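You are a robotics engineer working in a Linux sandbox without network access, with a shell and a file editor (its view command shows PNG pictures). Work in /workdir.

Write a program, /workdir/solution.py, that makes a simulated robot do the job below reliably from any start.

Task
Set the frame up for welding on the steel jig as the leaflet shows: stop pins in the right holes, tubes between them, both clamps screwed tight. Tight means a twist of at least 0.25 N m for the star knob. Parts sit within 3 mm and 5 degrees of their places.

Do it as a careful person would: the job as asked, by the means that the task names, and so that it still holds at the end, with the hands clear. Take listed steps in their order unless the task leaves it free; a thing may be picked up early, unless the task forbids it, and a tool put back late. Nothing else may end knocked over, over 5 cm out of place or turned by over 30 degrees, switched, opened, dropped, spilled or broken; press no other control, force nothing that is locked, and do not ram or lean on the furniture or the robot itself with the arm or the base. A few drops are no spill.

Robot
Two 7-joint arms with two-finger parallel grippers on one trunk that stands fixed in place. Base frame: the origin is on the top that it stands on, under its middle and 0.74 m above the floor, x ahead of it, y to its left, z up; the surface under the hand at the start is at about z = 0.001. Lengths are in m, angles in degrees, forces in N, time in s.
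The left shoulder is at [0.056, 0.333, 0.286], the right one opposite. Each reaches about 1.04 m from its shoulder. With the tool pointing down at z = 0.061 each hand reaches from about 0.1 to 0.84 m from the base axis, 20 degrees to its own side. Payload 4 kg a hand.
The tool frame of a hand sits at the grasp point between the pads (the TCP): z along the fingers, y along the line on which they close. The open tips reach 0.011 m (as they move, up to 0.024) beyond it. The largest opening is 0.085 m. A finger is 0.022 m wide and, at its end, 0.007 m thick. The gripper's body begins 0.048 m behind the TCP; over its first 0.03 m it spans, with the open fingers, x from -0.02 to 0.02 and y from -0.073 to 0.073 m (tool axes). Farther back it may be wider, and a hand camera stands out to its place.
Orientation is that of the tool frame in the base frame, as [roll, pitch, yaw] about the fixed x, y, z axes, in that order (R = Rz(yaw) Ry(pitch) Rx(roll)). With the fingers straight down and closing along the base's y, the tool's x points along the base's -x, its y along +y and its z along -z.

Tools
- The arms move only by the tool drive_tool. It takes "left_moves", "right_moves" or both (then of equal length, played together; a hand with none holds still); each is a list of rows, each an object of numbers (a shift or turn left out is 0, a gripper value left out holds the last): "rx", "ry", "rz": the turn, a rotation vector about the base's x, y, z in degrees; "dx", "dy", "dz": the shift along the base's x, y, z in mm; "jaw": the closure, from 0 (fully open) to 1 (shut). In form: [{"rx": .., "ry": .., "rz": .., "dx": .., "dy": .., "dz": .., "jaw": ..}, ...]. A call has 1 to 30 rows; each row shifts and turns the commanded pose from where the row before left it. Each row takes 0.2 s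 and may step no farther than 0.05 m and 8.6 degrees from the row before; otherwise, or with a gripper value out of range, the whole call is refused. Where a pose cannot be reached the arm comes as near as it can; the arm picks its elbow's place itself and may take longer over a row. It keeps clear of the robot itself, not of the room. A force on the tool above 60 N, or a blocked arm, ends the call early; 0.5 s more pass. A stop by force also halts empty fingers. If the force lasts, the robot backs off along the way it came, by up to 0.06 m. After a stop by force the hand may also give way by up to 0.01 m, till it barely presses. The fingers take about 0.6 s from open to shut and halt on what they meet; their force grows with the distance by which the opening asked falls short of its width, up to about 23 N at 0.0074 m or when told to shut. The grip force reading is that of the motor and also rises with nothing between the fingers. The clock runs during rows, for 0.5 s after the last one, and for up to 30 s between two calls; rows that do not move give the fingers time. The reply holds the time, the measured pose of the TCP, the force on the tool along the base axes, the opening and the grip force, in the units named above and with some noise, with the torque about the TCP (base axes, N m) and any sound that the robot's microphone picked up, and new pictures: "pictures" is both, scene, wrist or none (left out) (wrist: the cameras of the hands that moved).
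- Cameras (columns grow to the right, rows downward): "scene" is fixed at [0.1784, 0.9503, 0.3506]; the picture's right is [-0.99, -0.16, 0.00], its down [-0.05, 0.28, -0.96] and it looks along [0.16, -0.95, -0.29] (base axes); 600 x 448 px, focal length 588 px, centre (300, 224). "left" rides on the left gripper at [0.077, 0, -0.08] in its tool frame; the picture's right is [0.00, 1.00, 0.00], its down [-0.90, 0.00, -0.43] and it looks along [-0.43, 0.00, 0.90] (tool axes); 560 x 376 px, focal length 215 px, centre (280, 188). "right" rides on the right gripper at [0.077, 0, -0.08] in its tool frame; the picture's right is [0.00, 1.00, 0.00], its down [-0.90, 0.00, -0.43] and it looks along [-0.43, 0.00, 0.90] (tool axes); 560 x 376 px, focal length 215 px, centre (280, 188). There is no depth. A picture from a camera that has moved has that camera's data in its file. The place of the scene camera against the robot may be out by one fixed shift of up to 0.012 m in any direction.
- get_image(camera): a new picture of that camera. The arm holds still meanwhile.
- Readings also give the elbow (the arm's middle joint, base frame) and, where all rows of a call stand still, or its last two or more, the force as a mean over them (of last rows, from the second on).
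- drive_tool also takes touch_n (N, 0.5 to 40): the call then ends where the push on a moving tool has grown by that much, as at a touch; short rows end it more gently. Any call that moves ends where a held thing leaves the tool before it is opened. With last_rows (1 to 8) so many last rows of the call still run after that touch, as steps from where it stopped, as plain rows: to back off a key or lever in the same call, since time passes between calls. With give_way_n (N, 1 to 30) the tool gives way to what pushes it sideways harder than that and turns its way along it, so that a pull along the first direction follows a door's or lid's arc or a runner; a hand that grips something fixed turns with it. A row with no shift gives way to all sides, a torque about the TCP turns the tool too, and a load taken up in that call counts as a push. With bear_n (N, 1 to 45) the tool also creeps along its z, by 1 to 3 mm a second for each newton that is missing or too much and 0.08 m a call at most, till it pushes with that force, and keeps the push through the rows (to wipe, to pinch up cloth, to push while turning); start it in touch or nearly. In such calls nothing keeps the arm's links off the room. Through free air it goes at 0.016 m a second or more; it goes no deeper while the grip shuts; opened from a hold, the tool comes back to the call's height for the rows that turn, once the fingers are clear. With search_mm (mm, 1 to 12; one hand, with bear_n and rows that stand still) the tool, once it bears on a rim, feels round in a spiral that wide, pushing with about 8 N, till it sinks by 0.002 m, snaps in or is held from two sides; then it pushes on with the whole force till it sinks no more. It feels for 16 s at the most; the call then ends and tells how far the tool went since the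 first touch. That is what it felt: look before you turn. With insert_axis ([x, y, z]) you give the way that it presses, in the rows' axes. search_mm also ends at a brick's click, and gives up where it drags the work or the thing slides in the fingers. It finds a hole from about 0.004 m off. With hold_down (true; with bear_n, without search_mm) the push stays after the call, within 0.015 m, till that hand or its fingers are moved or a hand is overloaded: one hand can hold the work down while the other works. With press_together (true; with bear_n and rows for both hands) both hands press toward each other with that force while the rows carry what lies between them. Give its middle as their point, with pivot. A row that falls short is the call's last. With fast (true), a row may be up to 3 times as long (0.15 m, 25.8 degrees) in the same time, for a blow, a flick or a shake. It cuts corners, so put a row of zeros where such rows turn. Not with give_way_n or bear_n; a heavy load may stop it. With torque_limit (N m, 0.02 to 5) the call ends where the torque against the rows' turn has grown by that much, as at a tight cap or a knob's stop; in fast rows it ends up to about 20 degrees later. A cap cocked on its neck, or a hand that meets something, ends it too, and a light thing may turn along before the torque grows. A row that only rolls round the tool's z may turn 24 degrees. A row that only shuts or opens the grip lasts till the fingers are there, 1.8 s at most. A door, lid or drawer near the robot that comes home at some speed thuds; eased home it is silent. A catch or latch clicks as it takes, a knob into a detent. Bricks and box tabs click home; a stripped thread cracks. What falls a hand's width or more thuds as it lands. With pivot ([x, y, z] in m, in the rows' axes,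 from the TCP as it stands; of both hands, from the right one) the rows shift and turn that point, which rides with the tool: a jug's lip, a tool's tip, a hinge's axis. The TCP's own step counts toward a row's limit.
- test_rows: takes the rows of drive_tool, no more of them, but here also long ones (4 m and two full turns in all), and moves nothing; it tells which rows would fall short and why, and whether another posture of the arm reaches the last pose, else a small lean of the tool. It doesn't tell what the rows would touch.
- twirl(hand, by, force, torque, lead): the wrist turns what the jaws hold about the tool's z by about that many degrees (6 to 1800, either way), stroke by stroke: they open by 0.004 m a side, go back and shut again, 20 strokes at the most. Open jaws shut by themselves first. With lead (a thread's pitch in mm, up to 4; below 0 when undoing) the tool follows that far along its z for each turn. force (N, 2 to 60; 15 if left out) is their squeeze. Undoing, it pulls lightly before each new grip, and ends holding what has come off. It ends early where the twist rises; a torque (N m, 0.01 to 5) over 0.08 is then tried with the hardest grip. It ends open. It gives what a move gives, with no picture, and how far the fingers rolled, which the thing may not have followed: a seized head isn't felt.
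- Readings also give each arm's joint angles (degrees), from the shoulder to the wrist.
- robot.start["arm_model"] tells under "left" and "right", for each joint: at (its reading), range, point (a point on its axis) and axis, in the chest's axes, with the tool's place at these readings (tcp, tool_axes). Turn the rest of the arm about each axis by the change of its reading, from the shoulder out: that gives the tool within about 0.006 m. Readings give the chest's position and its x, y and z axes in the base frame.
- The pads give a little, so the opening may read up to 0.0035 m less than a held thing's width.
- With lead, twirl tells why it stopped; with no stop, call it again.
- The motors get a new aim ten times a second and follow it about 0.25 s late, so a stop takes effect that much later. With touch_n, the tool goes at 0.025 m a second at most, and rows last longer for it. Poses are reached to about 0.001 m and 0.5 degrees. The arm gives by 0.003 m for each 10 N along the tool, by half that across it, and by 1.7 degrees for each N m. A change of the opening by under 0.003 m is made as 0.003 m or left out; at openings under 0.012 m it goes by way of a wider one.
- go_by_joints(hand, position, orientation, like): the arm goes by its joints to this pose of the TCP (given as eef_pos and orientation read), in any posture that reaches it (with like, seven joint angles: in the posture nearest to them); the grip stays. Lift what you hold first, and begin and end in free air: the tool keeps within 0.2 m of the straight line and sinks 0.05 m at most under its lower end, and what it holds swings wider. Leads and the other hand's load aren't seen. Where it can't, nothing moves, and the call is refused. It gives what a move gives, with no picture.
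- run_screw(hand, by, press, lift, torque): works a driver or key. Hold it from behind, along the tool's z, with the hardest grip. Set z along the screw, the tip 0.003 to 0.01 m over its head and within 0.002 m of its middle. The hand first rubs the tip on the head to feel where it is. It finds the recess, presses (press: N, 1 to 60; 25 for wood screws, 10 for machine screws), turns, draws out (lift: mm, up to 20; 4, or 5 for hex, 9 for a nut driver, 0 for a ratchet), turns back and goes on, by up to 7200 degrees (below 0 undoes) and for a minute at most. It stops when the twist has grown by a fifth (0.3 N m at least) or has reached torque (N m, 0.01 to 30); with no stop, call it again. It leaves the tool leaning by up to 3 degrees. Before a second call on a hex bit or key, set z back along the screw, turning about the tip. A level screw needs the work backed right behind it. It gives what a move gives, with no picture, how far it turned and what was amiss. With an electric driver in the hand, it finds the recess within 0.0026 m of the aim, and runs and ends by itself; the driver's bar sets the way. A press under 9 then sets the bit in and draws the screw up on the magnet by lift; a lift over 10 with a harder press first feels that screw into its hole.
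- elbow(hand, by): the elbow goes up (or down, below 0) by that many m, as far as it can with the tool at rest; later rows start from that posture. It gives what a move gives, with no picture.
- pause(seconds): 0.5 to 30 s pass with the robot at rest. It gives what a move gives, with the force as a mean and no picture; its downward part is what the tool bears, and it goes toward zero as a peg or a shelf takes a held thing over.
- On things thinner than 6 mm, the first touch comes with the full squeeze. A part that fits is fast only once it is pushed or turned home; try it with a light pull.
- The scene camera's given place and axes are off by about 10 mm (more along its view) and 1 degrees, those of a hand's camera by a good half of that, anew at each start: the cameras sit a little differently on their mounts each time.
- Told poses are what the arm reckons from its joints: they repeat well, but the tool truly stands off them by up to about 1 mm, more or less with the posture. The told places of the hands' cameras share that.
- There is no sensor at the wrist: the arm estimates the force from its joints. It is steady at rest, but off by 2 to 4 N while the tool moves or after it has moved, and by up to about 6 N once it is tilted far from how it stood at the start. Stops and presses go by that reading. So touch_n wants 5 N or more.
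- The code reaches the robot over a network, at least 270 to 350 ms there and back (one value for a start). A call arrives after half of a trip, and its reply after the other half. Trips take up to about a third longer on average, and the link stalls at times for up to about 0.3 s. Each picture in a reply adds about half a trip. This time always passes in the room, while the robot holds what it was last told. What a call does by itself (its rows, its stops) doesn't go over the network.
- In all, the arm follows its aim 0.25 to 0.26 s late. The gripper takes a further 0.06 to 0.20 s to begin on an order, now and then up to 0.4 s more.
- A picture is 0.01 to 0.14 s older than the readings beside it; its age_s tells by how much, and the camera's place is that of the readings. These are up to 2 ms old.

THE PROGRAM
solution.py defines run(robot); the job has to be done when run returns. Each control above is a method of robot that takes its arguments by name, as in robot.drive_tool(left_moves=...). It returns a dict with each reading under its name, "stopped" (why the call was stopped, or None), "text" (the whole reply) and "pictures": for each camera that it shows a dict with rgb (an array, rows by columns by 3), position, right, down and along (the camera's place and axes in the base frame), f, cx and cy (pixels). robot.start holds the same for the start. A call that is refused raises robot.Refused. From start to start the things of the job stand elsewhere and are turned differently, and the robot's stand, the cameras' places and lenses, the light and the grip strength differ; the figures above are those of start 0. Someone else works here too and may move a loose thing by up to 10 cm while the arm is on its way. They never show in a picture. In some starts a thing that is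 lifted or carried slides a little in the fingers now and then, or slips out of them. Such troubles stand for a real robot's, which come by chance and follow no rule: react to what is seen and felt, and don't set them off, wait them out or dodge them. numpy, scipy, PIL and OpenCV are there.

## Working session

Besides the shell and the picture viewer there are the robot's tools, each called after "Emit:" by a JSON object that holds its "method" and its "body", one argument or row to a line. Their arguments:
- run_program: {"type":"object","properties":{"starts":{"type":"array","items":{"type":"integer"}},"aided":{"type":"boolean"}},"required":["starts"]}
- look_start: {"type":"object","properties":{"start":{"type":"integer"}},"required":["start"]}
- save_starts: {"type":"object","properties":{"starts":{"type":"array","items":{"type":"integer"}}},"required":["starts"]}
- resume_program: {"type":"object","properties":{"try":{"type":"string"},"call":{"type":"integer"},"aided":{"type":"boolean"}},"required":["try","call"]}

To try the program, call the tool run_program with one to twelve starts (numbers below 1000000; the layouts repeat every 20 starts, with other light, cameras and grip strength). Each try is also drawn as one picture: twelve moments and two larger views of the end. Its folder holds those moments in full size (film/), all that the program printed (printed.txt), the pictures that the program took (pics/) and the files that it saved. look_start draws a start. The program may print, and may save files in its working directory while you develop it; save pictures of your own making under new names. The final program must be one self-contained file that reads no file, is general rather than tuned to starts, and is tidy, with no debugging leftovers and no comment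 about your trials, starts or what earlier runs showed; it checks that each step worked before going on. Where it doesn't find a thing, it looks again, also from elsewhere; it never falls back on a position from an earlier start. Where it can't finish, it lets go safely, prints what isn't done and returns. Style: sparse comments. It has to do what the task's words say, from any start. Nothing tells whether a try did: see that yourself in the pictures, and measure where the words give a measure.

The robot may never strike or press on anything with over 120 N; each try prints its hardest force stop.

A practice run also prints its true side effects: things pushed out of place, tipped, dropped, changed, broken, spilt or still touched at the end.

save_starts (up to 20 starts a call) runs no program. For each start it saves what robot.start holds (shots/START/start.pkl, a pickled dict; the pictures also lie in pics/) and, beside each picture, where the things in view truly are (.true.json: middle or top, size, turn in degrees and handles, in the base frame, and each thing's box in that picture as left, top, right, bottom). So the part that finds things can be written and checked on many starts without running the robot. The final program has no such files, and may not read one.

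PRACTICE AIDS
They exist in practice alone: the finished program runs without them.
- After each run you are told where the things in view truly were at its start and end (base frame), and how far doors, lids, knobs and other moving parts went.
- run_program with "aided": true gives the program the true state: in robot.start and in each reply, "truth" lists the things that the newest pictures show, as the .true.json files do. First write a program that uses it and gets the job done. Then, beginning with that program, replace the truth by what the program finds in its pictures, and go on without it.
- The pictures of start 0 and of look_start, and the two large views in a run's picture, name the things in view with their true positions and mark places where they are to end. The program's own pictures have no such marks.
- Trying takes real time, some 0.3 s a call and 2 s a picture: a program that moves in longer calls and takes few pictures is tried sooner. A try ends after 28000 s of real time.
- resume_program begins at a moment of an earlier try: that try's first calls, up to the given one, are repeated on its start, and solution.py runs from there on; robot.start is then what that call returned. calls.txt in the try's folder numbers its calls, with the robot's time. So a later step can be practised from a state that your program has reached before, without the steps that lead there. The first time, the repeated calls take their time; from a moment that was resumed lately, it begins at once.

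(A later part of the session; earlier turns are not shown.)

View /workdir/scratch/sh.png

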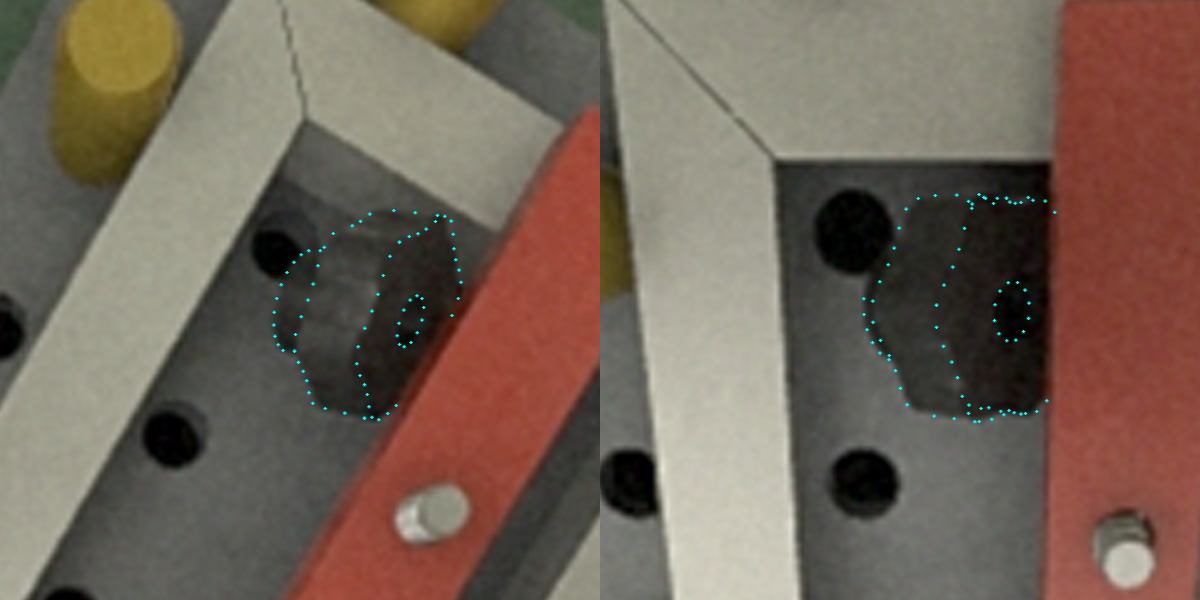

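```bash
cd /workdir && cat build.sh && wc -l src/* && cat src/10_geometry.py src/15_parts.py src/20_vision.py
```

```text
#!/bin/sh
cd /workdir; cat src/[0-9]*.py > solution.py
[ -n "$1" ] && cat src/dev_$1.py >> solution.py
python3 -c "import ast;ast.parse(open('solution.py').read())" && wc -l solution.py
   169 src/10_geometry.py
   160 src/15_parts.py
   187 src/20_vision.py
   160 src/25_fit.py
   213 src/30_arm.py
   110 src/40_bench.py
   293 src/45_lookout.py
   264 src/48_handler.py
   292 src/50_job.py
    13 src/90_run.py
    20 src/dev_arm.py
    88 src/dev_log.py
  1969 total
"""Sets the tube frame up on the welding jig: stop pins, tubes, clamp bars, star knobs."""
from collections import namedtuple
from functools import cached_property, lru_cache
from itertools import islice, product, takewhile

import cv2
import numpy as np
from scipy import ndimage
from scipy.optimize import least_squares
from scipy.spatial.transform import Rotation

UP = np.array([0.0, 0.0, 1.0])
CHANCE = np.random.default_rng(0)
PLATE_Z, STUD_Z, RACK_Z = 0.035, 0.087, 0.026
THREAD, LEAD = 0.0097, 0.0015
HOLES = np.array([(0.05 * i, 0.05 * j, 0.0) for i in range(-2, 3) for j in range(-3, 4)
                  if (i, abs(j)) != (0, 1)])


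def turn(axis, degrees):
    return Rotation.from_rotvec(np.radians(degrees) * np.asarray(axis, float)).as_matrix()


def pose(p=(0, 0, 0), yaw=0.0, R=None):
    T = np.eye(4)
    T[:3, :3] = turn(UP, yaw) if R is None else R
    T[:3, 3] = p
    return T


def inv(T):
    return pose(-T[:3, :3].T @ T[:3, 3], R=T[:3, :3].T)


def apply(T, points):
    return np.asarray(points, float) @ T[:3, :3].T + T[:3, 3]


def shifted(T, by):
    return pose(T[:3, 3] + by, R=T[:3, :3])


def twist(x):
    """A pose from a shift in m and a rotation vector in radians."""
    return pose(x[:3], R=Rotation.from_rotvec(x[3:6]).as_matrix())


def rotvec(R):
    return Rotation.from_matrix(R).as_rotvec(degrees=True)


def apart(A, B):
    """Distance in m and angle in degrees between two poses."""
    return np.linalg.norm(A[:3, 3] - B[:3, 3]), np.linalg.norm(rotvec(A[:3, :3] @ B[:3, :3].T))


def close(A, B, distance, degrees):
    off, askew = apart(A, B)
    return off < distance and askew < degrees


def unit(v):
    return v / np.maximum(np.linalg.norm(v, axis=-1, keepdims=True), 1e-9)


def wrap(degrees):
    return (degrees + 180) % 360 - 180


def heading(v):
    return np.degrees(np.arctan2(v[1], v[0]))


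def tool_axes(yaw, lean=0.0):
    """Fingers down, the camera looking toward yaw; a positive lean lowers the camera."""
    return turn(UP, yaw) @ turn((0, 1, 0), 180 - lean)


def away(tool):
    """The steepest way up that lies in the plane between the fingers."""
    return unit(UP - tool[2, 1] * tool[:3, 1])


def ring(radius, n):
    a = np.arange(n) * 2 * np.pi / n
    return radius * np.c_[np.cos(a), np.sin(a)]


def ramp(x, low, high):
    return np.clip((x - low) / (high - low), 0, 1)


class Box:
    """An obstacle: a box round a pose, rounded by a radius."""

    def __init__(self, T, half, radius=0.0):
        self.T, self.half, self.radius = T, np.array(half, float), radius

    @classmethod
    def rod(cls, a, b, radius):
        z = unit(b - a)
        x = unit(np.cross(z, (0.6, 0.8, 0.01)))
        return cls(pose((a + b) / 2, R=np.c_[x, np.cross(z, x), z]),
                   (0, 0, np.linalg.norm(b - a) / 2), radius)

    def moved(self, T):
        return Box(T @ self.T, self.half, self.radius)

    @property
    def top(self):
        return self.T[2, 3] + np.abs(self.T[2, :3]) @ self.half + self.radius

    def local(self, points):
        return (points - self.T[:3, 3]) @ self.T[:3, :3]

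    def distance(self, points):
        d = np.abs(self.local(points)) - self.half
        return np.linalg.norm(np.maximum(d, 0), axis=-1) + np.minimum(d.max(-1), 0) - self.radius

    def hides(self, points, eye):
        start = self.local(eye)
        way = self.local(points) - start + 1e-9
        half = (self.half + 0.85 * self.radius) * np.sign(way)
        enter, leave = ((-half - start) / way).max(-1), ((half - start) / way).min(-1)
        return (enter < leave) & (leave > 0) & (enter < 0.985)


def clearance(balls, T, obstacles):
    """The least distance from balls (x, y, z, radius) carried by the poses T to the obstacles."""
    T = np.reshape(T, (-1, 4, 4))
    points = balls[:, :3] @ T[:, :3, :3].transpose(0, 2, 1) + T[:, None, :3, 3]
    middle = points.mean((0, 1))
    reach = (np.linalg.norm(points - middle, axis=-1) + balls[:, 3]).max()
    least = 0.1
    for box in obstacles:
        if box.distance(middle) - reach < least:
            least = min(least, (box.distance(points) - balls[:, 3]).min())
    return least


def tip_reach(gap):
    """How far the finger tips stand beyond the TCP at an opening."""
    return np.interp(gap, [0, 0.025, 0.042, 0.06, 0.085], [0.024, 0.0235, 0.0222, 0.019, 0.011])


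def hand_balls(gap):
    tip, y = tip_reach(gap), gap / 2
    finger = [(x, y + 0.0035, tip - back, 0.0035) for x in (-0.0075, 0, 0.0075)
              for back in (0.0035, 0.013, 0.023, 0.033)]
    finger += [(0, y + 0.011, tip - 0.048, 0.014), (0, y + 0.018, tip - 0.064, 0.017),
               (0, 0.035 + gap / 4, -0.068, 0.02)]
    body = [(0, 0, -0.1, 0.042), (0, 0, -0.15, 0.047), (0, 0, -0.21, 0.048), (0, 0, -0.26, 0.05),
            (0, 0, -0.31, 0.06), (0.079, 0, -0.086, 0.026), (0.055, 0, -0.165, 0.04)]
    return np.array(finger + [(x, -y, z, r) for x, y, z, r in finger] + body)


def finger_boxes(gap):
    """What of the gripper stands in its own camera's picture."""
    tip, y = tip_reach(gap), gap / 2
    boxes = [Box(pose((0, 0, -0.075)), (0.022, 0.04, 0.022))]
    for side in (1, -1):
        knuckle, root = np.array([0, side * (y + 0.011), tip - 0.04]), np.array([0, side * 0.016, -0.07])
        z = unit(knuckle - root)
        link = pose((knuckle + root) / 2, R=np.c_[(1, 0, 0), np.cross(z, (1, 0, 0)), z])
        boxes += [Box(pose((0, side * (y + 0.0045), tip - 0.019)), (0.012, 0.0045, 0.02)),
                  Box(pose((0, side * (y + 0.012), tip - 0.033)), (0.009, 0.008, 0.016)),
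                  Box(pose((0, side * (y + 0.026), tip - 0.062)), (0.015, 0.02, 0.022)),
                  Box(link, (0.02, 0.006, np.linalg.norm(knuckle - root) / 2))]
    return boxes


def prism_edges(outline, low, high, bevel=(0, 0), caps=(1, -1)):
    """Points on a prism's edges: place, direction, the two faces' normals, edge number, curved side."""
    curved = len(outline) > 4
    along = np.c_[unit(np.roll(outline, -1, 0) - outline), np.zeros(len(outline))]
    out = np.cross(along, UP)
    rows = []
    for i, (a, b) in enumerate(zip(outline, np.roll(outline, -1, 0))):
        n = 1 if curved else int(np.clip(np.linalg.norm(b - a) / 0.003, 3, 16))
        for cap in caps:
            number = i * 4 // len(outline) + 5 * (cap + 1)
            inset, z = (bevel[1], high) if cap > 0 else (bevel[0], low)
            rows += [(*(a + s * (b - a) - inset * out[i, :2]), z, *along[i], *out[i], *(cap * UP), number, 0)
                     for s in 0.06 + 0.88 * (np.arange(n) + 0.5) / n]
        n = min(int((high - low) / 0.004), 8 if curved else 3)
        rows += [(*a, low + (high - low) * s, *UP, *out[i - 1], *out[i], 20 + i * (not curved), curved)
                 for s in (np.arange(n) + 0.5) / max(n, 1)]
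    return np.array(rows)


class Kind:
    """The shape of one sort of part; its frame lies in the face that it rests on when in place."""

    def __init__(self, name, count, colour, prisms, marks, symmetries, stances, sides):
        self.name, self.count, self.colour, self.symmetries = name, count, colour, np.array(symmetries)
        self.solids, edges, skin, balls = [], [], [], []
        for outline, low, high, *bevel in prisms:
            middle, half = (outline.max(0) + outline.min(0)) / 2, np.ptp(outline, axis=0) / 2
            round_off = 0.005 * (len(outline) > 4)
            self.solids.append(Box(pose((*middle, (low + high) / 2)),
                                   np.r_[half, (high - low) / 2] - round_off, round_off))
            edges.append(prism_edges(outline, low, high, *bevel))
            rim = edges[-1][edges[-1][:, 11] > 0.5][::2]
            for cap, z in ((1, high), (-1, low)):
                skin += [(*(p[:2] - 0.004 * p[6:8]), z, *(cap * UP)) for p in rim]
            skin += [(*p[:2], (low + high) / 2, *p[6:9]) for p in rim]
            corners = outline[::2] if round_off else np.vstack([rim[:, :2], outline])
            balls += [(*p, z, 0) for p in corners for z in (low, high)]
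        for k, solid in enumerate(self.solids):
            edges = [rows if j == k else rows[solid.distance(rows[:, :3]) > 1e-5] for j, rows in enumerate(edges)]
        for outline, face in marks:
            rows = prism_edges(outline, 0, 0, caps=(1,))
            rows[:, :3], rows[:, 3:6] = apply(face, rows[:, :3]), rows[:, 3:6] @ face[:3, :3].T
            rows[:, 6:12], rows[:, 12] = np.tile(face[:3, 2], 2), 0
            edges.append(rows)
        self.edges = np.vstack([rows + np.eye(14)[12] * 100 * k for k, rows in enumerate(edges)])
        self.skin, self.balls = np.array(skin), np.array(balls)
        self.middle = UP * (self.balls[:, 2].min() + self.balls[:, 2].max()) / 2
        self.length = np.ptp(self.balls[:, 0])
        self.slender = self.length > 0.1
        self.stances = [SAME] + [self.standing(turn((1, 0, 0), roll)) for roll in stances]
        self.twins = self.lookalikes()
        self.grips = [grip for side in sides for grip in self.grips_from(*side)]
        self.grip_axes = np.array([grip.T[:3, 2] for grip in self.grips])

    def lookalikes(self):
        """The turns of the part that leave its main body where it is."""
        body, twins = self.solids[0].T, []
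        for roll, yaw in product(range(0, 360, 90 if self.colour == 'steel' else 180), (0, 180)):
            twin = body @ pose(R=turn((1, 0, 0), roll) @ turn(UP, yaw)) @ inv(body)
            if not any(np.allclose(twin, other @ S) for other in twins for S in self.symmetries):
                twins.append(twin)
        return twins

    def standing(self, R):
        return pose(-UP * (self.balls[:, :3] @ R[2]).min(), R=R)

    def releases(self):
        """The ways to let the part go on the bench top, each with the stance that it falls into."""
        tips = (0, 38, -38) if self.slender else (0,)
        return [(self.standing(turn((1, 0, 0), tip) @ stance[:3, :3]), stance)
                for stance in self.stances[self is PIN:] for tip in tips]

    def grips_from(self, cost, frame, width, depth, leans):
        """Poses of the tool in the part's frame, each with a cost and the part's width there."""
        offsets = [s for s in (0, 0.02, -0.02, 0.04, -0.04, 0.06, -0.06) if abs(s) < 0.3 * self.length]
        flips = (0,) if any(np.allclose(S, HALF) for S in self.symmetries) else (0, 180)
        for flip, lean, offset, short in product(flips, leans, offsets, (0, 0.004, 0.008, 0.012, 0.015)):
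            if depth - short > (-0.006 if self.slender else 0):
                R = tool_axes(flip, lean)
                tcp = np.array([offset, 0, 0]) + R[:, 2] * (depth - short - tip_reach(width))
                yield Grip(cost + abs(offset) * 80 + short * 250, frame @ pose(tcp, R=R), width)

    def slants(self, T):
        """For each grip, how near to straight down the tool can be at a part that lies at T."""
        down = -(T @ self.symmetries)[:, 2, :3] @ self.grip_axes.T
        return np.degrees(np.arccos(np.clip(down.max(0), -1, 1)))

    def tilt(self, T):
        """How far from upright a part lies."""
        return np.degrees(np.arccos(np.clip((T @ self.symmetries)[:, 2, 2].max(), -1, 1)))

    def alike(self, A, B):
        """The pose that looks like A and is turned least from B."""
        if self is PIN:
            M = A[:3, :3].T @ B[:3, :3]
            return A @ pose(yaw=heading((M[0, 0] + M[1, 1], M[1, 0] - M[0, 1])))
        return max(A @ self.symmetries, key=lambda T: np.trace(T[:3, :3].T @ B[:3, :3]))

    def level(self, mm):
        """The spread of a search among level poses."""
        return mm, mm, 0, 0, 0, mm * 0.1 / self.length if self.slender else 12

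    def loose(self, mm):
        yaw = self.level(mm)[5]
        return mm, mm, mm, 2.5 * mm, 2 * yaw if self.slender else 10, yaw

    def boxes(self, T):
        return [solid.moved(T) for solid in self.solids]


def mitred(length):
    return np.array([(-length / 2, -0.0125), (length / 2, -0.0125),
                     (length / 2 - 0.025, 0.0125), (0.025 - length / 2, 0.0125)])


def oblong(x, y, middle=(0, 0)):
    return np.array([(-x, -y), (x, -y), (x, y), (-x, y)]) / 2 + middle


def turned_over(height, axis):
    return pose((0, 0, height), R=turn(axis, 180))


def rolled(height, degrees):
    return pose((0, 0, height), R=turn((1, 0, 0), degrees))


Grip = namedtuple('Grip', 'cost T width')
SAME, HALF = np.eye(4), pose(yaw=180)
ALONG, ALL_ROUND = range(-60, 61, 15), range(-180, 180, 15)
STAR = ring(1, 36) * np.tile([0.0208, 0.0203, 0.0183, 0.0181, 0.0183, 0.0203], 6)[:, None]
TUBE_SIDES = [(0, rolled(0.0125, a), 0.025, 0.0095, ALONG) for a in (0, 90, 180, 270)]

PIN = Kind('stop pin', 8, 'brass',
           prisms=[(ring(0.0125, 24), 0, 0.038, (0, 0.0017)), (ring(0.0075, 24), -0.02, 0, (0.001, 0))],
           marks=[], symmetries=[pose(yaw=a) for a in range(0, 360, 15)], stances=(90, 180),
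           sides=[(0, rolled(0.02, 0), 0.025, 0.0145, ALL_ROUND)]
           + [(4, rolled(0.009, a), 0.058, 0.0095, [0]) for a in (90, 270)])
LONG = Kind('long tube', 2, 'steel', prisms=[(mitred(0.272), 0, 0.025)],
            marks=[(oblong(0.0134, 0.009, (0, 0.008)), rolled(0.025, 0)),
                   (oblong(0.0134, 0.004), shifted(rolled(0.023, -90), (0, 0.0125, 0)))],
            symmetries=[SAME], stances=(90, 270, 180), sides=TUBE_SIDES)
SHORT = Kind('short tube', 2, 'steel', prisms=[(mitred(0.172), 0, 0.025)], marks=[],
             symmetries=[SAME, turned_over(0.025, (0, 1, 0))], stances=(90, 270), sides=TUBE_SIDES)
CROSS = Kind('cross tube', 1, 'steel',
             prisms=[(oblong(0.122, 0.025), 0, 0.025)]
             + [(oblong(0.008, 0.012, (x, 0)), 0.023, 0.025) for x in (-0.065, 0.065)],
             marks=[], symmetries=[SAME, HALF], stances=(90, 180), sides=TUBE_SIDES)
BAR = Kind('clamp bar', 2, 'red', prisms=[(oblong(0.168, 0.028), 0, 0.015)],
           marks=[(ring(0.0055, 12), face) for face in (rolled(0.015, 0), rolled(0, 180))],
           symmetries=[SAME, HALF, turned_over(0.015, (0, 1, 0)), turned_over(0.015, (1, 0, 0))], stances=(90,),
           sides=[(0, rolled(0.0075, 0), 0.028, 0.0045, ALONG), (0, rolled(0.0075, 90), 0.015, 0.0095, ALONG)])
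KNOB = Kind('star knob', 2, 'black', prisms=[(STAR, 0.012, 0.027), (ring(0.011, 24), 0, 0.012)],
            marks=[(ring(0.0053, 12), face) for face in (rolled(0.027, 0), rolled(0, 180))],
            symmetries=[pose(yaw=a) for a in range(0, 360, 60)], stances=(52, 90, 180),
            sides=[(a / 100, pose((0, 0, 0.0195), a), 0.0405, 0.0095, ALL_ROUND) for a in (0, 15, 30, 45)]
            + [(4, rolled(0.0135, a), 0.027, 0.0095, (-15, 0, 15, 30)) for a in (90, 270)])
KINDS = [PIN, LONG, SHORT, CROSS, BAR, KNOB]


def sample(image, uv):
    """Bilinear samples of an image at any array of pixel places."""
    flat = np.reshape(uv, (-1, 2)).astype(np.float32)
    n = len(flat)
    flat = np.pad(flat, ((0, 1024 - n % 1024), (0, 0))).reshape(-1, 1024, 2)
    out = cv2.remap(image, flat, None, cv2.INTER_LINEAR, borderMode=cv2.BORDER_REPLICATE)
    return out.reshape(-1, *image.shape[2:])[:n].reshape(*np.shape(uv)[:-1], *image.shape[2:])


def edge_maps(rgb):
    """How clear an edge runs through each pixel, for eight directions of its normal."""
    smooth = cv2.GaussianBlur(np.log(rgb + 0.3), (0, 0), 0.8)
    du, dv = (cv2.Sobel(smooth, -1, *order, scale=0.125) for order in ((1, 0), (0, 1)))
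    uu, uv, vv = (du * du).mean(2), (du * dv).mean(2), (dv * dv).mean(2)
    strength, angle = np.sqrt(uu + vv), np.arctan2(2 * uv, uu - vv)
    strength = ramp(strength / (strength + 0.03), 0.2, 0.85)
    return np.array([strength * ramp(np.cos(angle - k * np.pi / 4), 0.4, 0.9) for k in range(8)], np.float32)


def direction_bin(along):
    return np.round(np.arctan2(along[..., 0], -along[..., 1]) * 8 / np.pi).astype(int) % 8


class Camera:
    """A hand camera, placed by the tool's pose and its own seat on the hand."""

    def __init__(self, arm, tool, gap, screens):
        self.arm, self.tool = arm, tool
        self.screens = screens + [box.moved(tool) for box in finger_boxes(gap)]
        self.seat(arm.eye)

    def seat(self, eye):
        T = self.tool @ eye
        self.p, self.R = T[:3, 3], T[:3, :3]

    def project(self, points):
        q = (points - self.p) @ self.R
        return q[..., :2] / np.maximum(q[..., 2:], 1e-3) * self.arm.focal + self.arm.centre

    def onto(self, uv, z):
        x = (uv - self.arm.centre) / self.arm.focal
        d = np.concatenate([x, np.ones_like(x[..., :1])], -1) @ self.R.T
        return self.p + d * (z - self.p[2]) / np.minimum(d[..., 2:], -1e-3)

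    def inside(self, uv, margin=3):
        return ((uv >= margin) & (uv <= self.arm.size - 1 - margin)).all(-1)

    def shows(self, points, boxes=()):
        clear = self.inside(self.project(points))
        for box in [*self.screens, *boxes]:
            clear[clear] = ~box.hides(points[clear], self.p)
        return clear


class View(Camera):
    def __init__(self, arm, picture, screens):
        super().__init__(arm, arm.at, arm.gap, screens)
        self.raw = np.asarray(picture['rgb'], np.float32)

    @cached_property
    def rgb(self):
        return self.raw / self.arm.white.astype(np.float32)

    @cached_property
    def tints(self):
        """How much each pixel looks like each material."""
        r, g, b = cv2.GaussianBlur(self.rgb, (0, 0), 0.8).transpose(2, 0, 1) + 0.03
        light, red, blue = (r + g + b) / 3, np.log(r / g), np.log(b / g)
        green = ramp(red, -0.05, -0.1) * ramp(blue, -0.03, -0.08)
        grey = (1 - green) * ramp(red, 0.2, 0.12) * ramp(blue, -0.32, -0.22)
        return dict(green=green, red=ramp(red, 0.4, 0.6),
                    black=grey * (0.45 * ramp(light, 1.3, 1.0) + 0.55 * ramp(light, 0.8, 0.6)),
                    brass=ramp(blue, -0.48, -0.66) * ramp(red, 0.5, 0.38),
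                    steel=grey * (0.5 * ramp(light, 0.3, 0.6) + 0.5 * ramp(light, 1.05, 1.3)))

    @cached_property
    def edges(self):
        """Edge maps, from sharp to widely smeared."""
        maps = edge_maps(self.rgb)
        return [maps] + [np.array([cv2.GaussianBlur(cv2.dilate(m, np.ones((n, n))), (0, 0), n / 2) for m in maps])
                         for n in (3, 7)]


def find_jig(view):
    """The pose of the hole pattern in one picture and the number of holes that agree with it."""
    cell, n = 0.0025, 400
    origin = view.p[:2] - cell * n / 2
    grid = np.stack(np.meshgrid(*[np.arange(n) * cell] * 2, indexing='ij'), -1) + origin
    uv = view.project(np.dstack([grid, np.full((n, n), PLATE_Z)]))
    grey = sample(view.raw.mean(2), uv) + 5
    rim = np.zeros((15, 15), np.uint8)
    rim[tuple((7.5 + ring(5.6, 24)).astype(int).T)] = 1
    dark = 1 - cv2.blur(grey, (3, 3)) / cv2.erode(cv2.blur(grey, (2, 2)), rim)
    dark = cv2.dilate(np.clip(dark / 0.4, 0, 1) * view.inside(uv), np.ones((2, 2)))
    best = -1, None
    for yaw in np.arange(-30, 31, 1.5):
        steps = np.round(apply(pose(yaw=yaw), HOLES)[:, :2] / cell).astype(int)
        score = sum(dark[80 + i:n - 80 + i, 80 + j:n - 80 + j] for i, j in steps)
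        i, j = np.unravel_index(cv2.GaussianBlur(score, (0, 0), 1).argmax(), score.shape)
        if score[i, j] > best[0]:
            best = score[i, j], pose((*grid[i + 80, j + 80], PLATE_Z), yaw)
    return best[1], best[0]


def find_holes(view, jig, slack=0.0):
    """The holes that show whole: their places on the jig and their centres in the picture."""
    grey = view.raw.mean(2)
    centres = apply(jig, HOLES)
    if slack:
        steps = np.arange(-slack, slack + 1e-6, 0.001)
        shifts = np.stack(np.meshgrid(steps, steps, [0]), -1).reshape(-1, 1, 3)
        seen = centres[view.inside(view.project(centres), 15)]
        darkness = sample(cv2.GaussianBlur(grey, (0, 0), 2), view.project(seen + shifts)).sum(1)
        centres = centres + shifts[darkness.argmin()]
    spokes = np.c_[ring(1, 24), np.zeros(24)]
    radii = np.arange(0.002, 0.0145, 0.0002)
    places, pixels = [], []
    for place, centre in zip(HOLES, centres):
        for _ in range(3):
            uv = view.project(centre + spokes[:, None] * radii[:, None])
            profile = sample(grey, uv)
            plate = np.median(profile[:, -8:], axis=1)
            level = np.median(plate)
            if (not view.inside(uv).all() or plate.std() > 0.15 * level or level < 25
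                    or np.percentile(profile[:, :10], 30) > 0.6 * level):
                break
            slope = ndimage.gaussian_filter1d(profile, 2, axis=1, order=1)
            last = len(radii) - 1 - (profile < 0.8 * plate[:, None])[:, ::-1].argmax(1)
            near = np.abs(np.arange(len(radii)) - last[:, None] + 1) <= 7
            rim = spokes[:, :2] * radii[np.where(near, slope, 0).argmax(1), None]
            weight = np.ones(24)
            for _ in range(4):
                A = np.c_[2 * rim, np.ones(24)] * weight[:, None]
                x = np.linalg.lstsq(A, (rim ** 2).sum(1) * weight, rcond=None)[0]
                radius = np.sqrt(max(x[2] + x[:2] @ x[:2], 0))
                error = np.linalg.norm(rim - x[:2], axis=1) - radius
                weight = 1 / np.hypot(1, error / 0.0003)
            centre = centre + np.r_[x[:2], 0]
        else:
            if 0.0062 < radius < 0.009 and np.percentile(np.abs(error), 80) < 0.0006:
                places.append(place)
                pixels.append(view.project(centre))
    return np.reshape(places, (-1, 3)), np.reshape(pixels, (-1, 2))


def calibrate(views, eye, jig):
    """The camera's seat on the hand and the jig's pose, from several views of the holes."""
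    def unpack(x):
        return eye @ twist(x[:6]), jig @ pose((x[6], x[7], 0), np.degrees(x[8]))

    def misfit(x):
        seat, plate = unpack(x)
        errors = [x[:6] * np.repeat((20, 10), 3)]
        for view, (places, pixels) in zip(views, holes):
            view.seat(seat)
            errors.append((view.onto(pixels, PLATE_Z) - apply(plate, places))[:, :2].ravel() * 1000)
        return np.concatenate(errors)

    for slack in (0.02, 0.0):
        holes = [find_holes(view, jig, slack) for view in views]
        fit = least_squares(misfit, np.zeros(9), loss='soft_l1', f_scale=0.4, x_scale=0.01)
        eye, jig = unpack(fit.x)
        misfit(np.zeros(9))
    good = sum(len(places) >= 6 for places, _ in holes) >= 3 and np.median(np.abs(fit.fun)) < 0.4
    return eye, jig, good


def register(view, jig):
    """The jig's pose as this one view has it."""
    places, pixels = find_holes(view, jig)
    seen = view.onto(pixels, PLATE_Z)
    trust = np.minimum(0.15 / np.linalg.norm(seen - view.p, axis=1), 1)[:, None] ** 2

    def moved(x):
        return jig @ pose((x[0], x[1], 0), x[2] * 300)

    def misfit(x):
        return np.r_[x * 400, ((seen - apply(moved(x), places))[:, :2] * trust).ravel() * 1000]

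    return moved(least_squares(misfit, np.zeros(3), loss='soft_l1', f_scale=0.3, x_scale=0.001).x)


def plate_colour(views, jig):
    spots = apply(jig, HOLES[(HOLES[:, 0] < 0.09) & (HOLES[:, 1] < 0.14)] + (0.025, 0.025, 0))
    return np.median(np.vstack([sample(v.raw, v.project(spots[v.shows(spots)])) for v in views]), 0)
```

```bash
cd /workdir && cat src/25_fit.py src/30_arm.py
```

```text
def facing(edges, toward):
    """Which edges show from a direction given in the part's frame."""
    a, b = (edges[:, 6:9] * toward).sum(1), (edges[:, 9:12] * toward).sum(1)
    return np.where(edges[:, 13] > 0, (a > 0) != (b > 0), np.maximum(a, b) > np.where(a == b, 0.3, 0.1))


class Fit:
    """A part's outline laid over one or more views."""

    def __init__(self, kind, T, views, boxes=()):
        self.kind, self.T, self.views, self.boxes = kind, T, views, boxes

    def visible(self, view):
        E, skin = self.kind.edges, self.kind.skin
        eye = apply(inv(self.T), view.p)
        keep = facing(E, unit(eye - E[:, :3]))
        for k, solid in enumerate(self.kind.solids):
            keep &= (E[:, 12] // 100 == k) | ~solid.hides(E[:, :3], eye)
        E, skin = E[keep], skin[(skin[:, 3:] * unit(eye - skin[:, :3])).sum(1) > 0.3]
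        return [rows[view.shows(apply(self.T, rows[:, :3]), self.boxes)] for rows in (E, skin)]

    def variants(self, frame, x):
        moves = np.tile(np.eye(4), (len(x), 1, 1))
        moves[:, :3, :3], moves[:, :3, 3] = Rotation.from_rotvec(x[:, 3:]).as_matrix(), x[:, :3]
        return frame @ moves @ inv(frame) @ self.T

    @staticmethod
    def pixels(view, poses, points):
        return view.project(points @ poses[..., :3, :3].swapaxes(-1, -2) + poses[..., None, :3, 3])

    def search(self, frame, spread):
        """Tries many nearby poses, ever closer round the best ones."""
        mean, shape = np.zeros(6), np.diag(spread)
        parts = [(view, *self.visible(view)) for view in self.views]
        for blur in (2, 2, 2, 1, 1, 1, 0):
            x = mean + CHANCE.standard_normal((400, 6)) @ shape
            poses, score = self.variants(frame, x), -0.002 * ((x / spread) ** 2).sum(1)
            for view, E, skin in parts:
                if len(E) and len(skin):
                    uv = self.pixels(view, poses, E[:, :3])
                    bins = direction_bin(self.pixels(view, poses, E[:, :3] + 0.001 * E[:, 3:6]) - uv)
                    u, v = np.clip(np.round(uv).astype(int), 0, view.arm.size - 1).T
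                    score += view.edges[blur][bins, v.T, u.T].mean(1)
                    score += 0.4 * sample(view.tints[self.kind.colour], self.pixels(view, poses, skin[:, :3])).mean(1)
            best = x[np.argsort(-score)[:30]]
            mean = best[:15].mean(0)
            shape = np.linalg.cholesky(1.5 * np.cov(best.T) + np.diag(spread / 50) ** 2).T
        self.T = self.variants(frame, best[:5].mean(0)[None])[0]
        return self

    def offsets(self, view, E, reach):
        """For each edge point: its normal in the picture, the way to the nearest edge, that edge's strength."""
        uv = self.pixels(view, self.T, E[:, :3])
        along = unit(self.pixels(view, self.T, E[:, :3] + 0.001 * E[:, 3:6]) - uv)
        normal = along[:, ::-1] * (1, -1)
        steps = np.arange(-reach - 3, reach + 3.01, 0.25)
        lines = uv[:, None] + normal[:, None] * steps[:, None]
        profile = sum(sample(view.rgb, lines + k * along[:, None]) for k in (-1, 0, 1)) / 3
        slope = np.linalg.norm(ndimage.gaussian_filter1d(profile, 2.5, axis=1, order=1), axis=2) * 4
        peaks = (slope >= np.roll(slope, 1, 1)) & (slope >= np.roll(slope, -1, 1)) & (np.abs(steps) <= reach)
        slope /= profile.mean((1, 2))[:, None] + 0.3
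        at = (peaks * slope / (slope + 0.1) / (1 + (steps / reach) ** 2)).argmax(1)
        return normal, steps[at], (slope * peaks)[np.arange(len(E)), at]

    def settle(self, frame, spread):
        """Draws the outline onto the nearest edges and rates the result."""
        total = np.zeros(6)
        for reach in (2.5, 2, 1.5, 1.5):
            poses = self.variants(frame, np.vstack([np.zeros(6), np.eye(6) * 1e-5]))
            A, b, w = [np.diag(0.4 / spread)], [-total * 0.4 / spread], []
            for view in self.views:
                E = self.visible(view)[0]
                if len(E):
                    normal, offset, strength = self.offsets(view, E, reach)
                    uv = self.pixels(view, poses, E[:, :3])
                    A.append(((uv[1:] - uv[0]) * normal).sum(2).T / 1e-5)
                    b.append(offset)
                    w.append(ramp(strength, 0.02, 0.1))
            A, b, w, x = np.vstack(A), np.concatenate(b), np.concatenate([np.ones(6), *w]), np.zeros(6)
            for _ in range(4):
                weight = w / np.hypot(1, (A @ x - b) / (0.3 * reach) * (np.arange(len(b)) >= 6))
                x = np.linalg.lstsq(A * weight[:, None], b * weight, rcond=None)[0]
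            self.T, total = self.variants(frame, x[None])[0], total + x
        return self.rate()

    def clarity(self, E):
        """How surely edges show: less in the shade at the foot, hardly where a neighbour lies flush."""
        up = self.T[2, :3]
        below = apply(self.T, E[:, :3]) - UP * 0.003
        flush = np.any([box.distance(below) < 0.0025 for box in self.boxes], axis=0) & (E[:, 9:12] @ up > 0.98)
        foot = ((E[:, 6:9] + E[:, 9:12]) @ up < -0.5) & (E[:, 13] == 0)
        return np.where(flush, 0, np.where(foot, 0.3, 1))

    def rate(self):
        """Sets how much of the part shows, how well its edges agree and how well its colour does."""
        E = self.kind.edges
        upper = E[facing(E, self.T[2, :3] + 0.001) & (np.abs(E[:, 3:6] @ self.T[2, :3]) < 0.7), 12]
        upper = [n for n in np.unique(upper) if (upper == n).sum() > 3]
        rows, tints = [np.zeros((0, 4))], [np.zeros(1)]
        for k, view in enumerate(self.views):
            E, skin = self.visible(view)
            if len(E):
                _, offset, strength = self.offsets(view, E, 1.5)
                hits = ramp(strength, 0.025, 0.05) * ramp(np.abs(offset), 1.5, 0.9)
                rows.append(np.c_[np.full(len(E), k), E[:, 12], hits, self.clarity(E)])
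                tints.append(sample(view.tints[self.kind.colour], self.pixels(view, self.T, skin[:, :3])))
        source, number, hits, weight = np.vstack(rows).T
        by_view = [source == k for k in range(len(self.views)) if (source == k).sum() > 12]
        groups = [group for group in [number == n for n in upper] + by_view if weight[group].sum() > 1.5]
        self.shown = np.mean([(number == n).sum() > 1 for n in upper]) * (len(by_view) >= min(len(self.views), 2))
        self.match = hits @ weight / max(weight.sum(), 8)
        worst = min((np.average(hits[group], weights=weight[group]) for group in groups), default=0)
        self.agreement = (self.match + worst) / 2
        self.evidence = (hits - 0.6) @ weight
        self.tint = np.concatenate(tints).mean()
        self.good = self.agreement > 0.6 and self.tint > max(1.05 - self.agreement, 0.2) and self.shown > 0.5
        return self

    def refine(self, spread, frame=None):
        """Spread: how far the pose may be out, in mm and degrees, along the frame's axes."""
        if frame is None:
            frame = pose(apply(self.T, self.kind.middle), heading(self.T[:, 0]))
        spread = np.r_[np.array(spread[:3]) / 1000, np.radians(spread[3:])] + 1e-6
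        return self.search(frame, spread).settle(frame, spread)


def candidates(view, kind, stance, floor, middle, radius, most):
    """Scores and likely poses of a part that stands in a given way on a level floor, from one view."""
    cell = 0.003 if kind.slender else 0.002
    E = kind.edges[facing(kind.edges, stance[2, :3] + 0.001)]
    E = E[(np.abs(E[:, 3:6] @ stance[2, :3]) < 0.7) & (E[:, 12] < 100)]
    rim, along = apply(stance, E[:, :3]), E[:, 3:6] @ stance[:3, :3].T
    skin = apply(stance, kind.skin[kind.skin[:, 3:] @ stance[2, :3] > 0.6, :3])[:24]
    reach = np.linalg.norm(rim[:, :2], axis=1).max()
    pad, n = int(reach / cell) + 2, 2 * int(radius / cell)
    steps = (np.arange(n + 2 * pad) - n / 2 - pad) * cell
    grid = np.dstack([*np.meshgrid(steps + middle[0], steps + middle[1]), np.full((len(steps),) * 2, floor + rim[:, 2].mean())])
    uv, hidden = view.project(grid), ~view.shows(grid)
    tint = sample(view.tints[kind.colour], uv) * ~hidden
    if tint.sum() < 30:
        return []
    edges = np.array([cv2.dilate(m, np.ones((2, 2))) for m in edge_maps(sample(view.rgb, uv))])
    edges[:, hidden], tint[hidden] = 0.3, 0.3
    span = 360 / sum(abs((stance @ S @ inv(stance))[2, 2] - 1) < 1e-6 for S in kind.symmetries)
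    best, best_yaw = np.zeros((n, n)), np.zeros((n, n))

    def window(image, point):
        u, v = np.round(point[:2] / cell).astype(int) + pad
        return image[v:v + n, u:u + n]

    for yaw in np.arange(0, span, np.degrees(1.6 * cell / reach)):
        R = turn(UP, yaw).T
        score = (sum(window(edges[k], p) for p, k in zip(rim @ R, direction_bin(along @ R))) / len(rim)
                 * sum(window(tint, p) for p in skin @ R) / len(skin))
        best_yaw[score > best], best = yaw, np.maximum(best, score)
    peaks = np.argwhere((best == ndimage.maximum_filter(best, int(0.024 / cell))) & (best > 0.2))
    peaks = sorted(map(tuple, peaks), key=lambda at: -best[at])[:most]
    return [(best[v, u], pose((*grid[v + pad, u + pad, :2], floor), best_yaw[v, u]) @ stance) for v, u in peaks]


class Trouble(Exception):
    """A step did not go as planned and may be tried again."""


class Stuck(Exception):
    """The job cannot go on."""


class Arm:
    UPPER, FORE, HAND = 0.4208, 0.3143, 0.3097
    FULL = 0.085

    def __init__(self, link, name):
        self.link, self.name = link, name
        self.side = 1 if name == 'left' else -1
        model, picture = link.reply['arm_model'][name], link.reply['pictures'][name]
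        self.foot = np.r_[np.add(link.reply['chest position'], model['point'][0])[:2], 0]
        self.shoulder = self.foot + UP * link.reply['chest position'][2]
        self.aim = self.at
        self.held = self.grasp = self.width = self.jig = self.view = None
        axes = Rotation.from_matrix(np.c_[picture['right'], picture['down'], picture['along']])
        self.eye = inv(self.at) @ pose(picture['position'], R=axes.as_matrix())
        self.focal, self.centre = picture['f'], np.array([picture['cx'], picture['cy']]) - 0.5
        self.size = np.array(np.shape(picture['rgb'])[1::-1])
        self.white = np.full(3, 100.0)

    def read(self, what):
        return self.link.reply[f'{self.name}_{what}']

    @property
    def at(self):
        R = Rotation.from_euler('xyz', self.read('orientation'), degrees=True).as_matrix()
        return pose(self.read('eef_pos'), R=R)

    @property
    def gap(self):
        return self.read('finger_gap')

    @property
    def lost_hold(self):
        return self.held is not None and self.gap < self.width - 0.01

    def links(self):
        T = self.at
        joints = [self.shoulder, np.array(self.read('elbow')), apply(T, (0, 0, -self.HAND)), apply(T, (0, 0, -0.05))]
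        return [Box.rod(a, b, r) for a, b, r in zip(joints, joints[1:], (0.06, 0.06, 0.09))]

    def posture(self, T):
        """The right-handed joint angles for a pose with the elbow straight up, and the arm's stretch."""
        z = T[:3, 2]
        span = T[:3, 3] - self.HAND * z - self.shoulder
        stretch = np.linalg.norm(span)
        out = unit(span * (1, 1, 0))
        across = np.cross(UP, out)
        at_shoulder = (self.UPPER ** 2 + stretch ** 2 - self.FORE ** 2) / (2 * self.UPPER * stretch)
        at_elbow = (stretch ** 2 - self.UPPER ** 2 - self.FORE ** 2) / (2 * self.UPPER * self.FORE)
        lift = np.arccos(span[2] / stretch) - np.arccos(np.clip(at_shoulder, -1, 1))
        flex = np.arccos(np.clip(at_elbow, -1, 1))
        fore = np.sin(lift + flex) * out + np.cos(lift + flex) * UP
        hinge = np.cross(fore, z)
        hinge = unit(hinge * np.sign(hinge @ across + 0.15) + 0.05 * across)
        swing = np.arctan2(np.cross(across, hinge) @ fore, across @ hinge)
        bend = np.arctan2(np.cross(fore, z) @ hinge, fore @ z)
        roll = np.arctan2(hinge @ T[:3, 0], -hinge @ T[:3, 1])
        return np.degrees([np.arctan2(out[1], out[0]), lift, 0, flex, -swing, bend, roll]), stretch

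    def strain(self, T):
        """How awkward a pose is; infinite when it is out of reach."""
        (azimuth, lift, _, _, swing, bend, roll), stretch = self.posture(T)
        apart_by = np.linalg.norm((apply(T, (0, 0, -self.HAND)) - self.link.other(self).shoulder)[:2])
        if (not 0.25 < stretch < 0.728 or lift < 0 or apart_by < 0.18 or not -94 < self.side * azimuth < 165
                or max(abs(bend), abs(swing)) > 112 or abs(roll) > 165):
            return np.inf
        return (max(0.28 - stretch, 0) * 20 + max(stretch - 0.62, 0) * 15 + max(12 - lift, 0) / 8
                + max(abs(roll) - 115, 0) / 20 + max(abs(swing) - 45, 0) / 40 + max(0.26 - apart_by, 0) * 15
                + max(-self.side * azimuth - 80, 0) / 12)

    def roll(self):
        """The present wrist roll, on the side of its stop where the last joint really is."""
        joint = -self.side * self.read('joint angles')[6]
        return joint + wrap(self.posture(self.aim)[0][6] - joint)

    def swivel(self):
        return abs(self.read('joint angles')[2])

    def route(self, A, B, height, roll, pace=1.0):
        """Poses from A up to a height, across and down to B that keep the wrist off its stop."""
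        def split(T):
            tilt = turn(unit(np.cross(-UP, T[:3, 2])), np.degrees(np.arccos(np.clip(-T[2, 2], -1, 1))))
            yaw = heading(-(tilt.T @ T[:3, 0]))
            return yaw, rotvec(tool_axes(yaw).T @ T[:3, :3])

        (yaw_a, tilt_a), (yaw_b, tilt_b) = split(A), split(B)
        a, b = (T[:2, 3] - self.foot[:2] for T in (A, B))
        swing, lengths = heading(b) - heading(a), np.linalg.norm([a, b], axis=1)
        best = np.inf, None
        for spin in wrap(yaw_b - yaw_a) + np.array([0, 360, -360]):
            across = []
            for s in np.linspace(0, 1, 3 + int(max(np.linalg.norm(b - a) / 0.045, abs(spin) / 16, abs(swing) / 12))):
                xy, turned = a + s * (b - a), s ** pace if pace >= 1 else 1 - (1 - s) ** (1 / pace)
                radius = max(np.linalg.norm(xy), min(np.interp(s, (0, 1), lengths), 0.36))
                angle = heading(xy) if abs(swing) < 120 else heading(a) + s * swing
                tilt = Rotation.from_rotvec(tilt_a + turned * (tilt_b - tilt_a), degrees=True).as_matrix()
                z = max(height, np.interp(s, (0, 1), (A[2, 3], B[2, 3])))
                across.append(pose(self.foot + turn(UP, angle) @ (radius, 0, z), R=tool_axes(yaw_a + turned * spin) @ tilt))
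            end = abs(np.unwrap([roll] + [self.posture(T)[0][6] for T in across], period=360)[-1])
            if end < best[0]:
                best = end, across + [B]
            if end < 180:
                break
        return best[1]

    def rows(self, path, step, angle):
        """Rows of at most step m and angle degrees that follow the path."""
        poses, rows = [self.aim, *path], []
        for A, B in zip(poses, poses[1:]):
            shift, spin = B[:3, 3] - A[:3, 3], rotvec(B[:3, :3] @ A[:3, :3].T)
            n = int(np.ceil(max(np.linalg.norm(shift) / step, np.linalg.norm(spin) / angle) - 1e-4))
            rows += [np.r_[shift * 1000, spin] / max(n, 1)] * n
        return rows or [np.zeros(6)]

    def spelled(self, rows, gap=None):
        moves = [dict(zip(('dx', 'dy', 'dz', 'rx', 'ry', 'rz'), map(float, row))) for row in rows]
        if gap is not None:
            moves[0]['jaw'] = float(np.clip(1 - gap / self.FULL, 0, 1))
        return {f'{self.name}_moves': moves}

    def reaches(self, path):
        keep = np.unique(np.linspace(0, len(path) - 1, 30).round().astype(int))
        try:
            return 'short' not in self.link.robot.test_rows(**self.spelled(self.rows([path[i] for i in keep], 9, 180)))['text']
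        except self.link.robot.Refused:
            return False

    def move(self, path, step=0.048, gap=None, **options):
        """Follows a path; tells whether it ended early, at a touch."""
        rows = self.rows(np.reshape(path, (-1, 4, 4)), step, 8.4)
        for first in range(0, len(rows), 30):
            batch, start = rows[first:first + 30], self.aim
            stopped = self.link.call('drive_tool', **self.spelled(batch, gap), **options)['stopped'] or ''
            for row in batch:
                self.aim = pose(self.aim[:3, 3] + row[:3] / 1000,
                                R=Rotation.from_rotvec(row[3:], degrees=True).as_matrix() @ self.aim[:3, :3])
            touched = 'as much as was asked' in stopped
            if touched:
                way = unit(self.aim[:3, 3] - start[:3, 3])
                self.aim = shifted(start, way * (way @ (self.at[:3, 3] - start[:3, 3])))
            off, askew = apart(self.aim, self.at)
            if off > 0.003 or askew > 1.5 or (stopped and not touched):
                self.aim = self.at
            if self.lost_hold:
                raise Trouble(f'the {self.held.kind.name} slipped out')
            if touched:
                return True
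            if stopped or off > 0.012 or askew > 6:
                raise Trouble(f'the {self.name} arm did not get there: {stopped}')
        return False

    def shift(self, by, **options):
        return self.move(shifted(self.aim, by), **options)

    def grip(self, gap):
        self.move(self.aim, gap=gap)

    def home_in(self, T, heights):
        """Comes down over a pose in steps, making up for the mean miss of the steps before."""
        misses, slack = [], np.zeros(6)
        for height in heights:
            self.move(pose(T[:3, 3] + (*slack[:2], height), R=twist(slack)[:3, :3] @ T[:3, :3]), step=0.02)
            askew = np.radians(rotvec(self.aim[:3, :3] @ self.at[:3, :3].T))
            misses.append(np.r_[self.aim[:3, 3] - self.at[:3, 3], askew])
            slack = np.mean(misses, axis=0)

    def straighten(self, T=None):
        """Goes by the joints to a pose, or stays, with the elbow straight up."""
        T = self.aim if T is None else T
        like = self.posture(T)[0] * np.resize([-self.side, 1], 7)
        try:
            self.link.call('go_by_joints', hand=self.name, position=T[:3, 3].tolist(), like=like.tolist(),
                           orientation=Rotation.from_matrix(T[:3, :3]).as_euler('xyz', degrees=True).tolist())
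        except self.link.robot.Refused:
            return False
        self.aim = T if apart(T, self.at)[0] < 0.003 else self.at
        return apart(T, self.at)[0] < 0.01


class Link:
    """The robot, its newest readings and its two arms."""

    def __init__(self, robot):
        self.robot, self.reply = robot, robot.start
        self.arms = [Arm(self, 'right'), Arm(self, 'left')]

    def call(self, tool, **arguments):
        self.reply = getattr(self.robot, tool)(**arguments)
        return self.reply

    def other(self, arm):
        return self.arms[arm is self.arms[0]]

    def trunk(self):
        return [Box.rod(np.zeros(3), UP * 0.05, 0.044), Box(pose((-0.015, 0, 0.09)), (0.094, 0.03, 0.022)),
                Box.rod(UP * 0.1, np.array([-0.17, 0, 0.8]), 0.025),
                *(Box.rod(arm.foot, arm.shoulder, 0.052) for arm in self.arms)]

    @lru_cache
    def berth(self, arm):
        """The room round the trunk and the other, parked arm that a hand stays out of."""
        shoulder = self.other(arm).shoulder
        return [Box(box.T, box.half, box.radius + 0.016)
                for box in self.trunk() + [Box.rod(shoulder, shoulder + UP * 0.4, 0.06)]]
```

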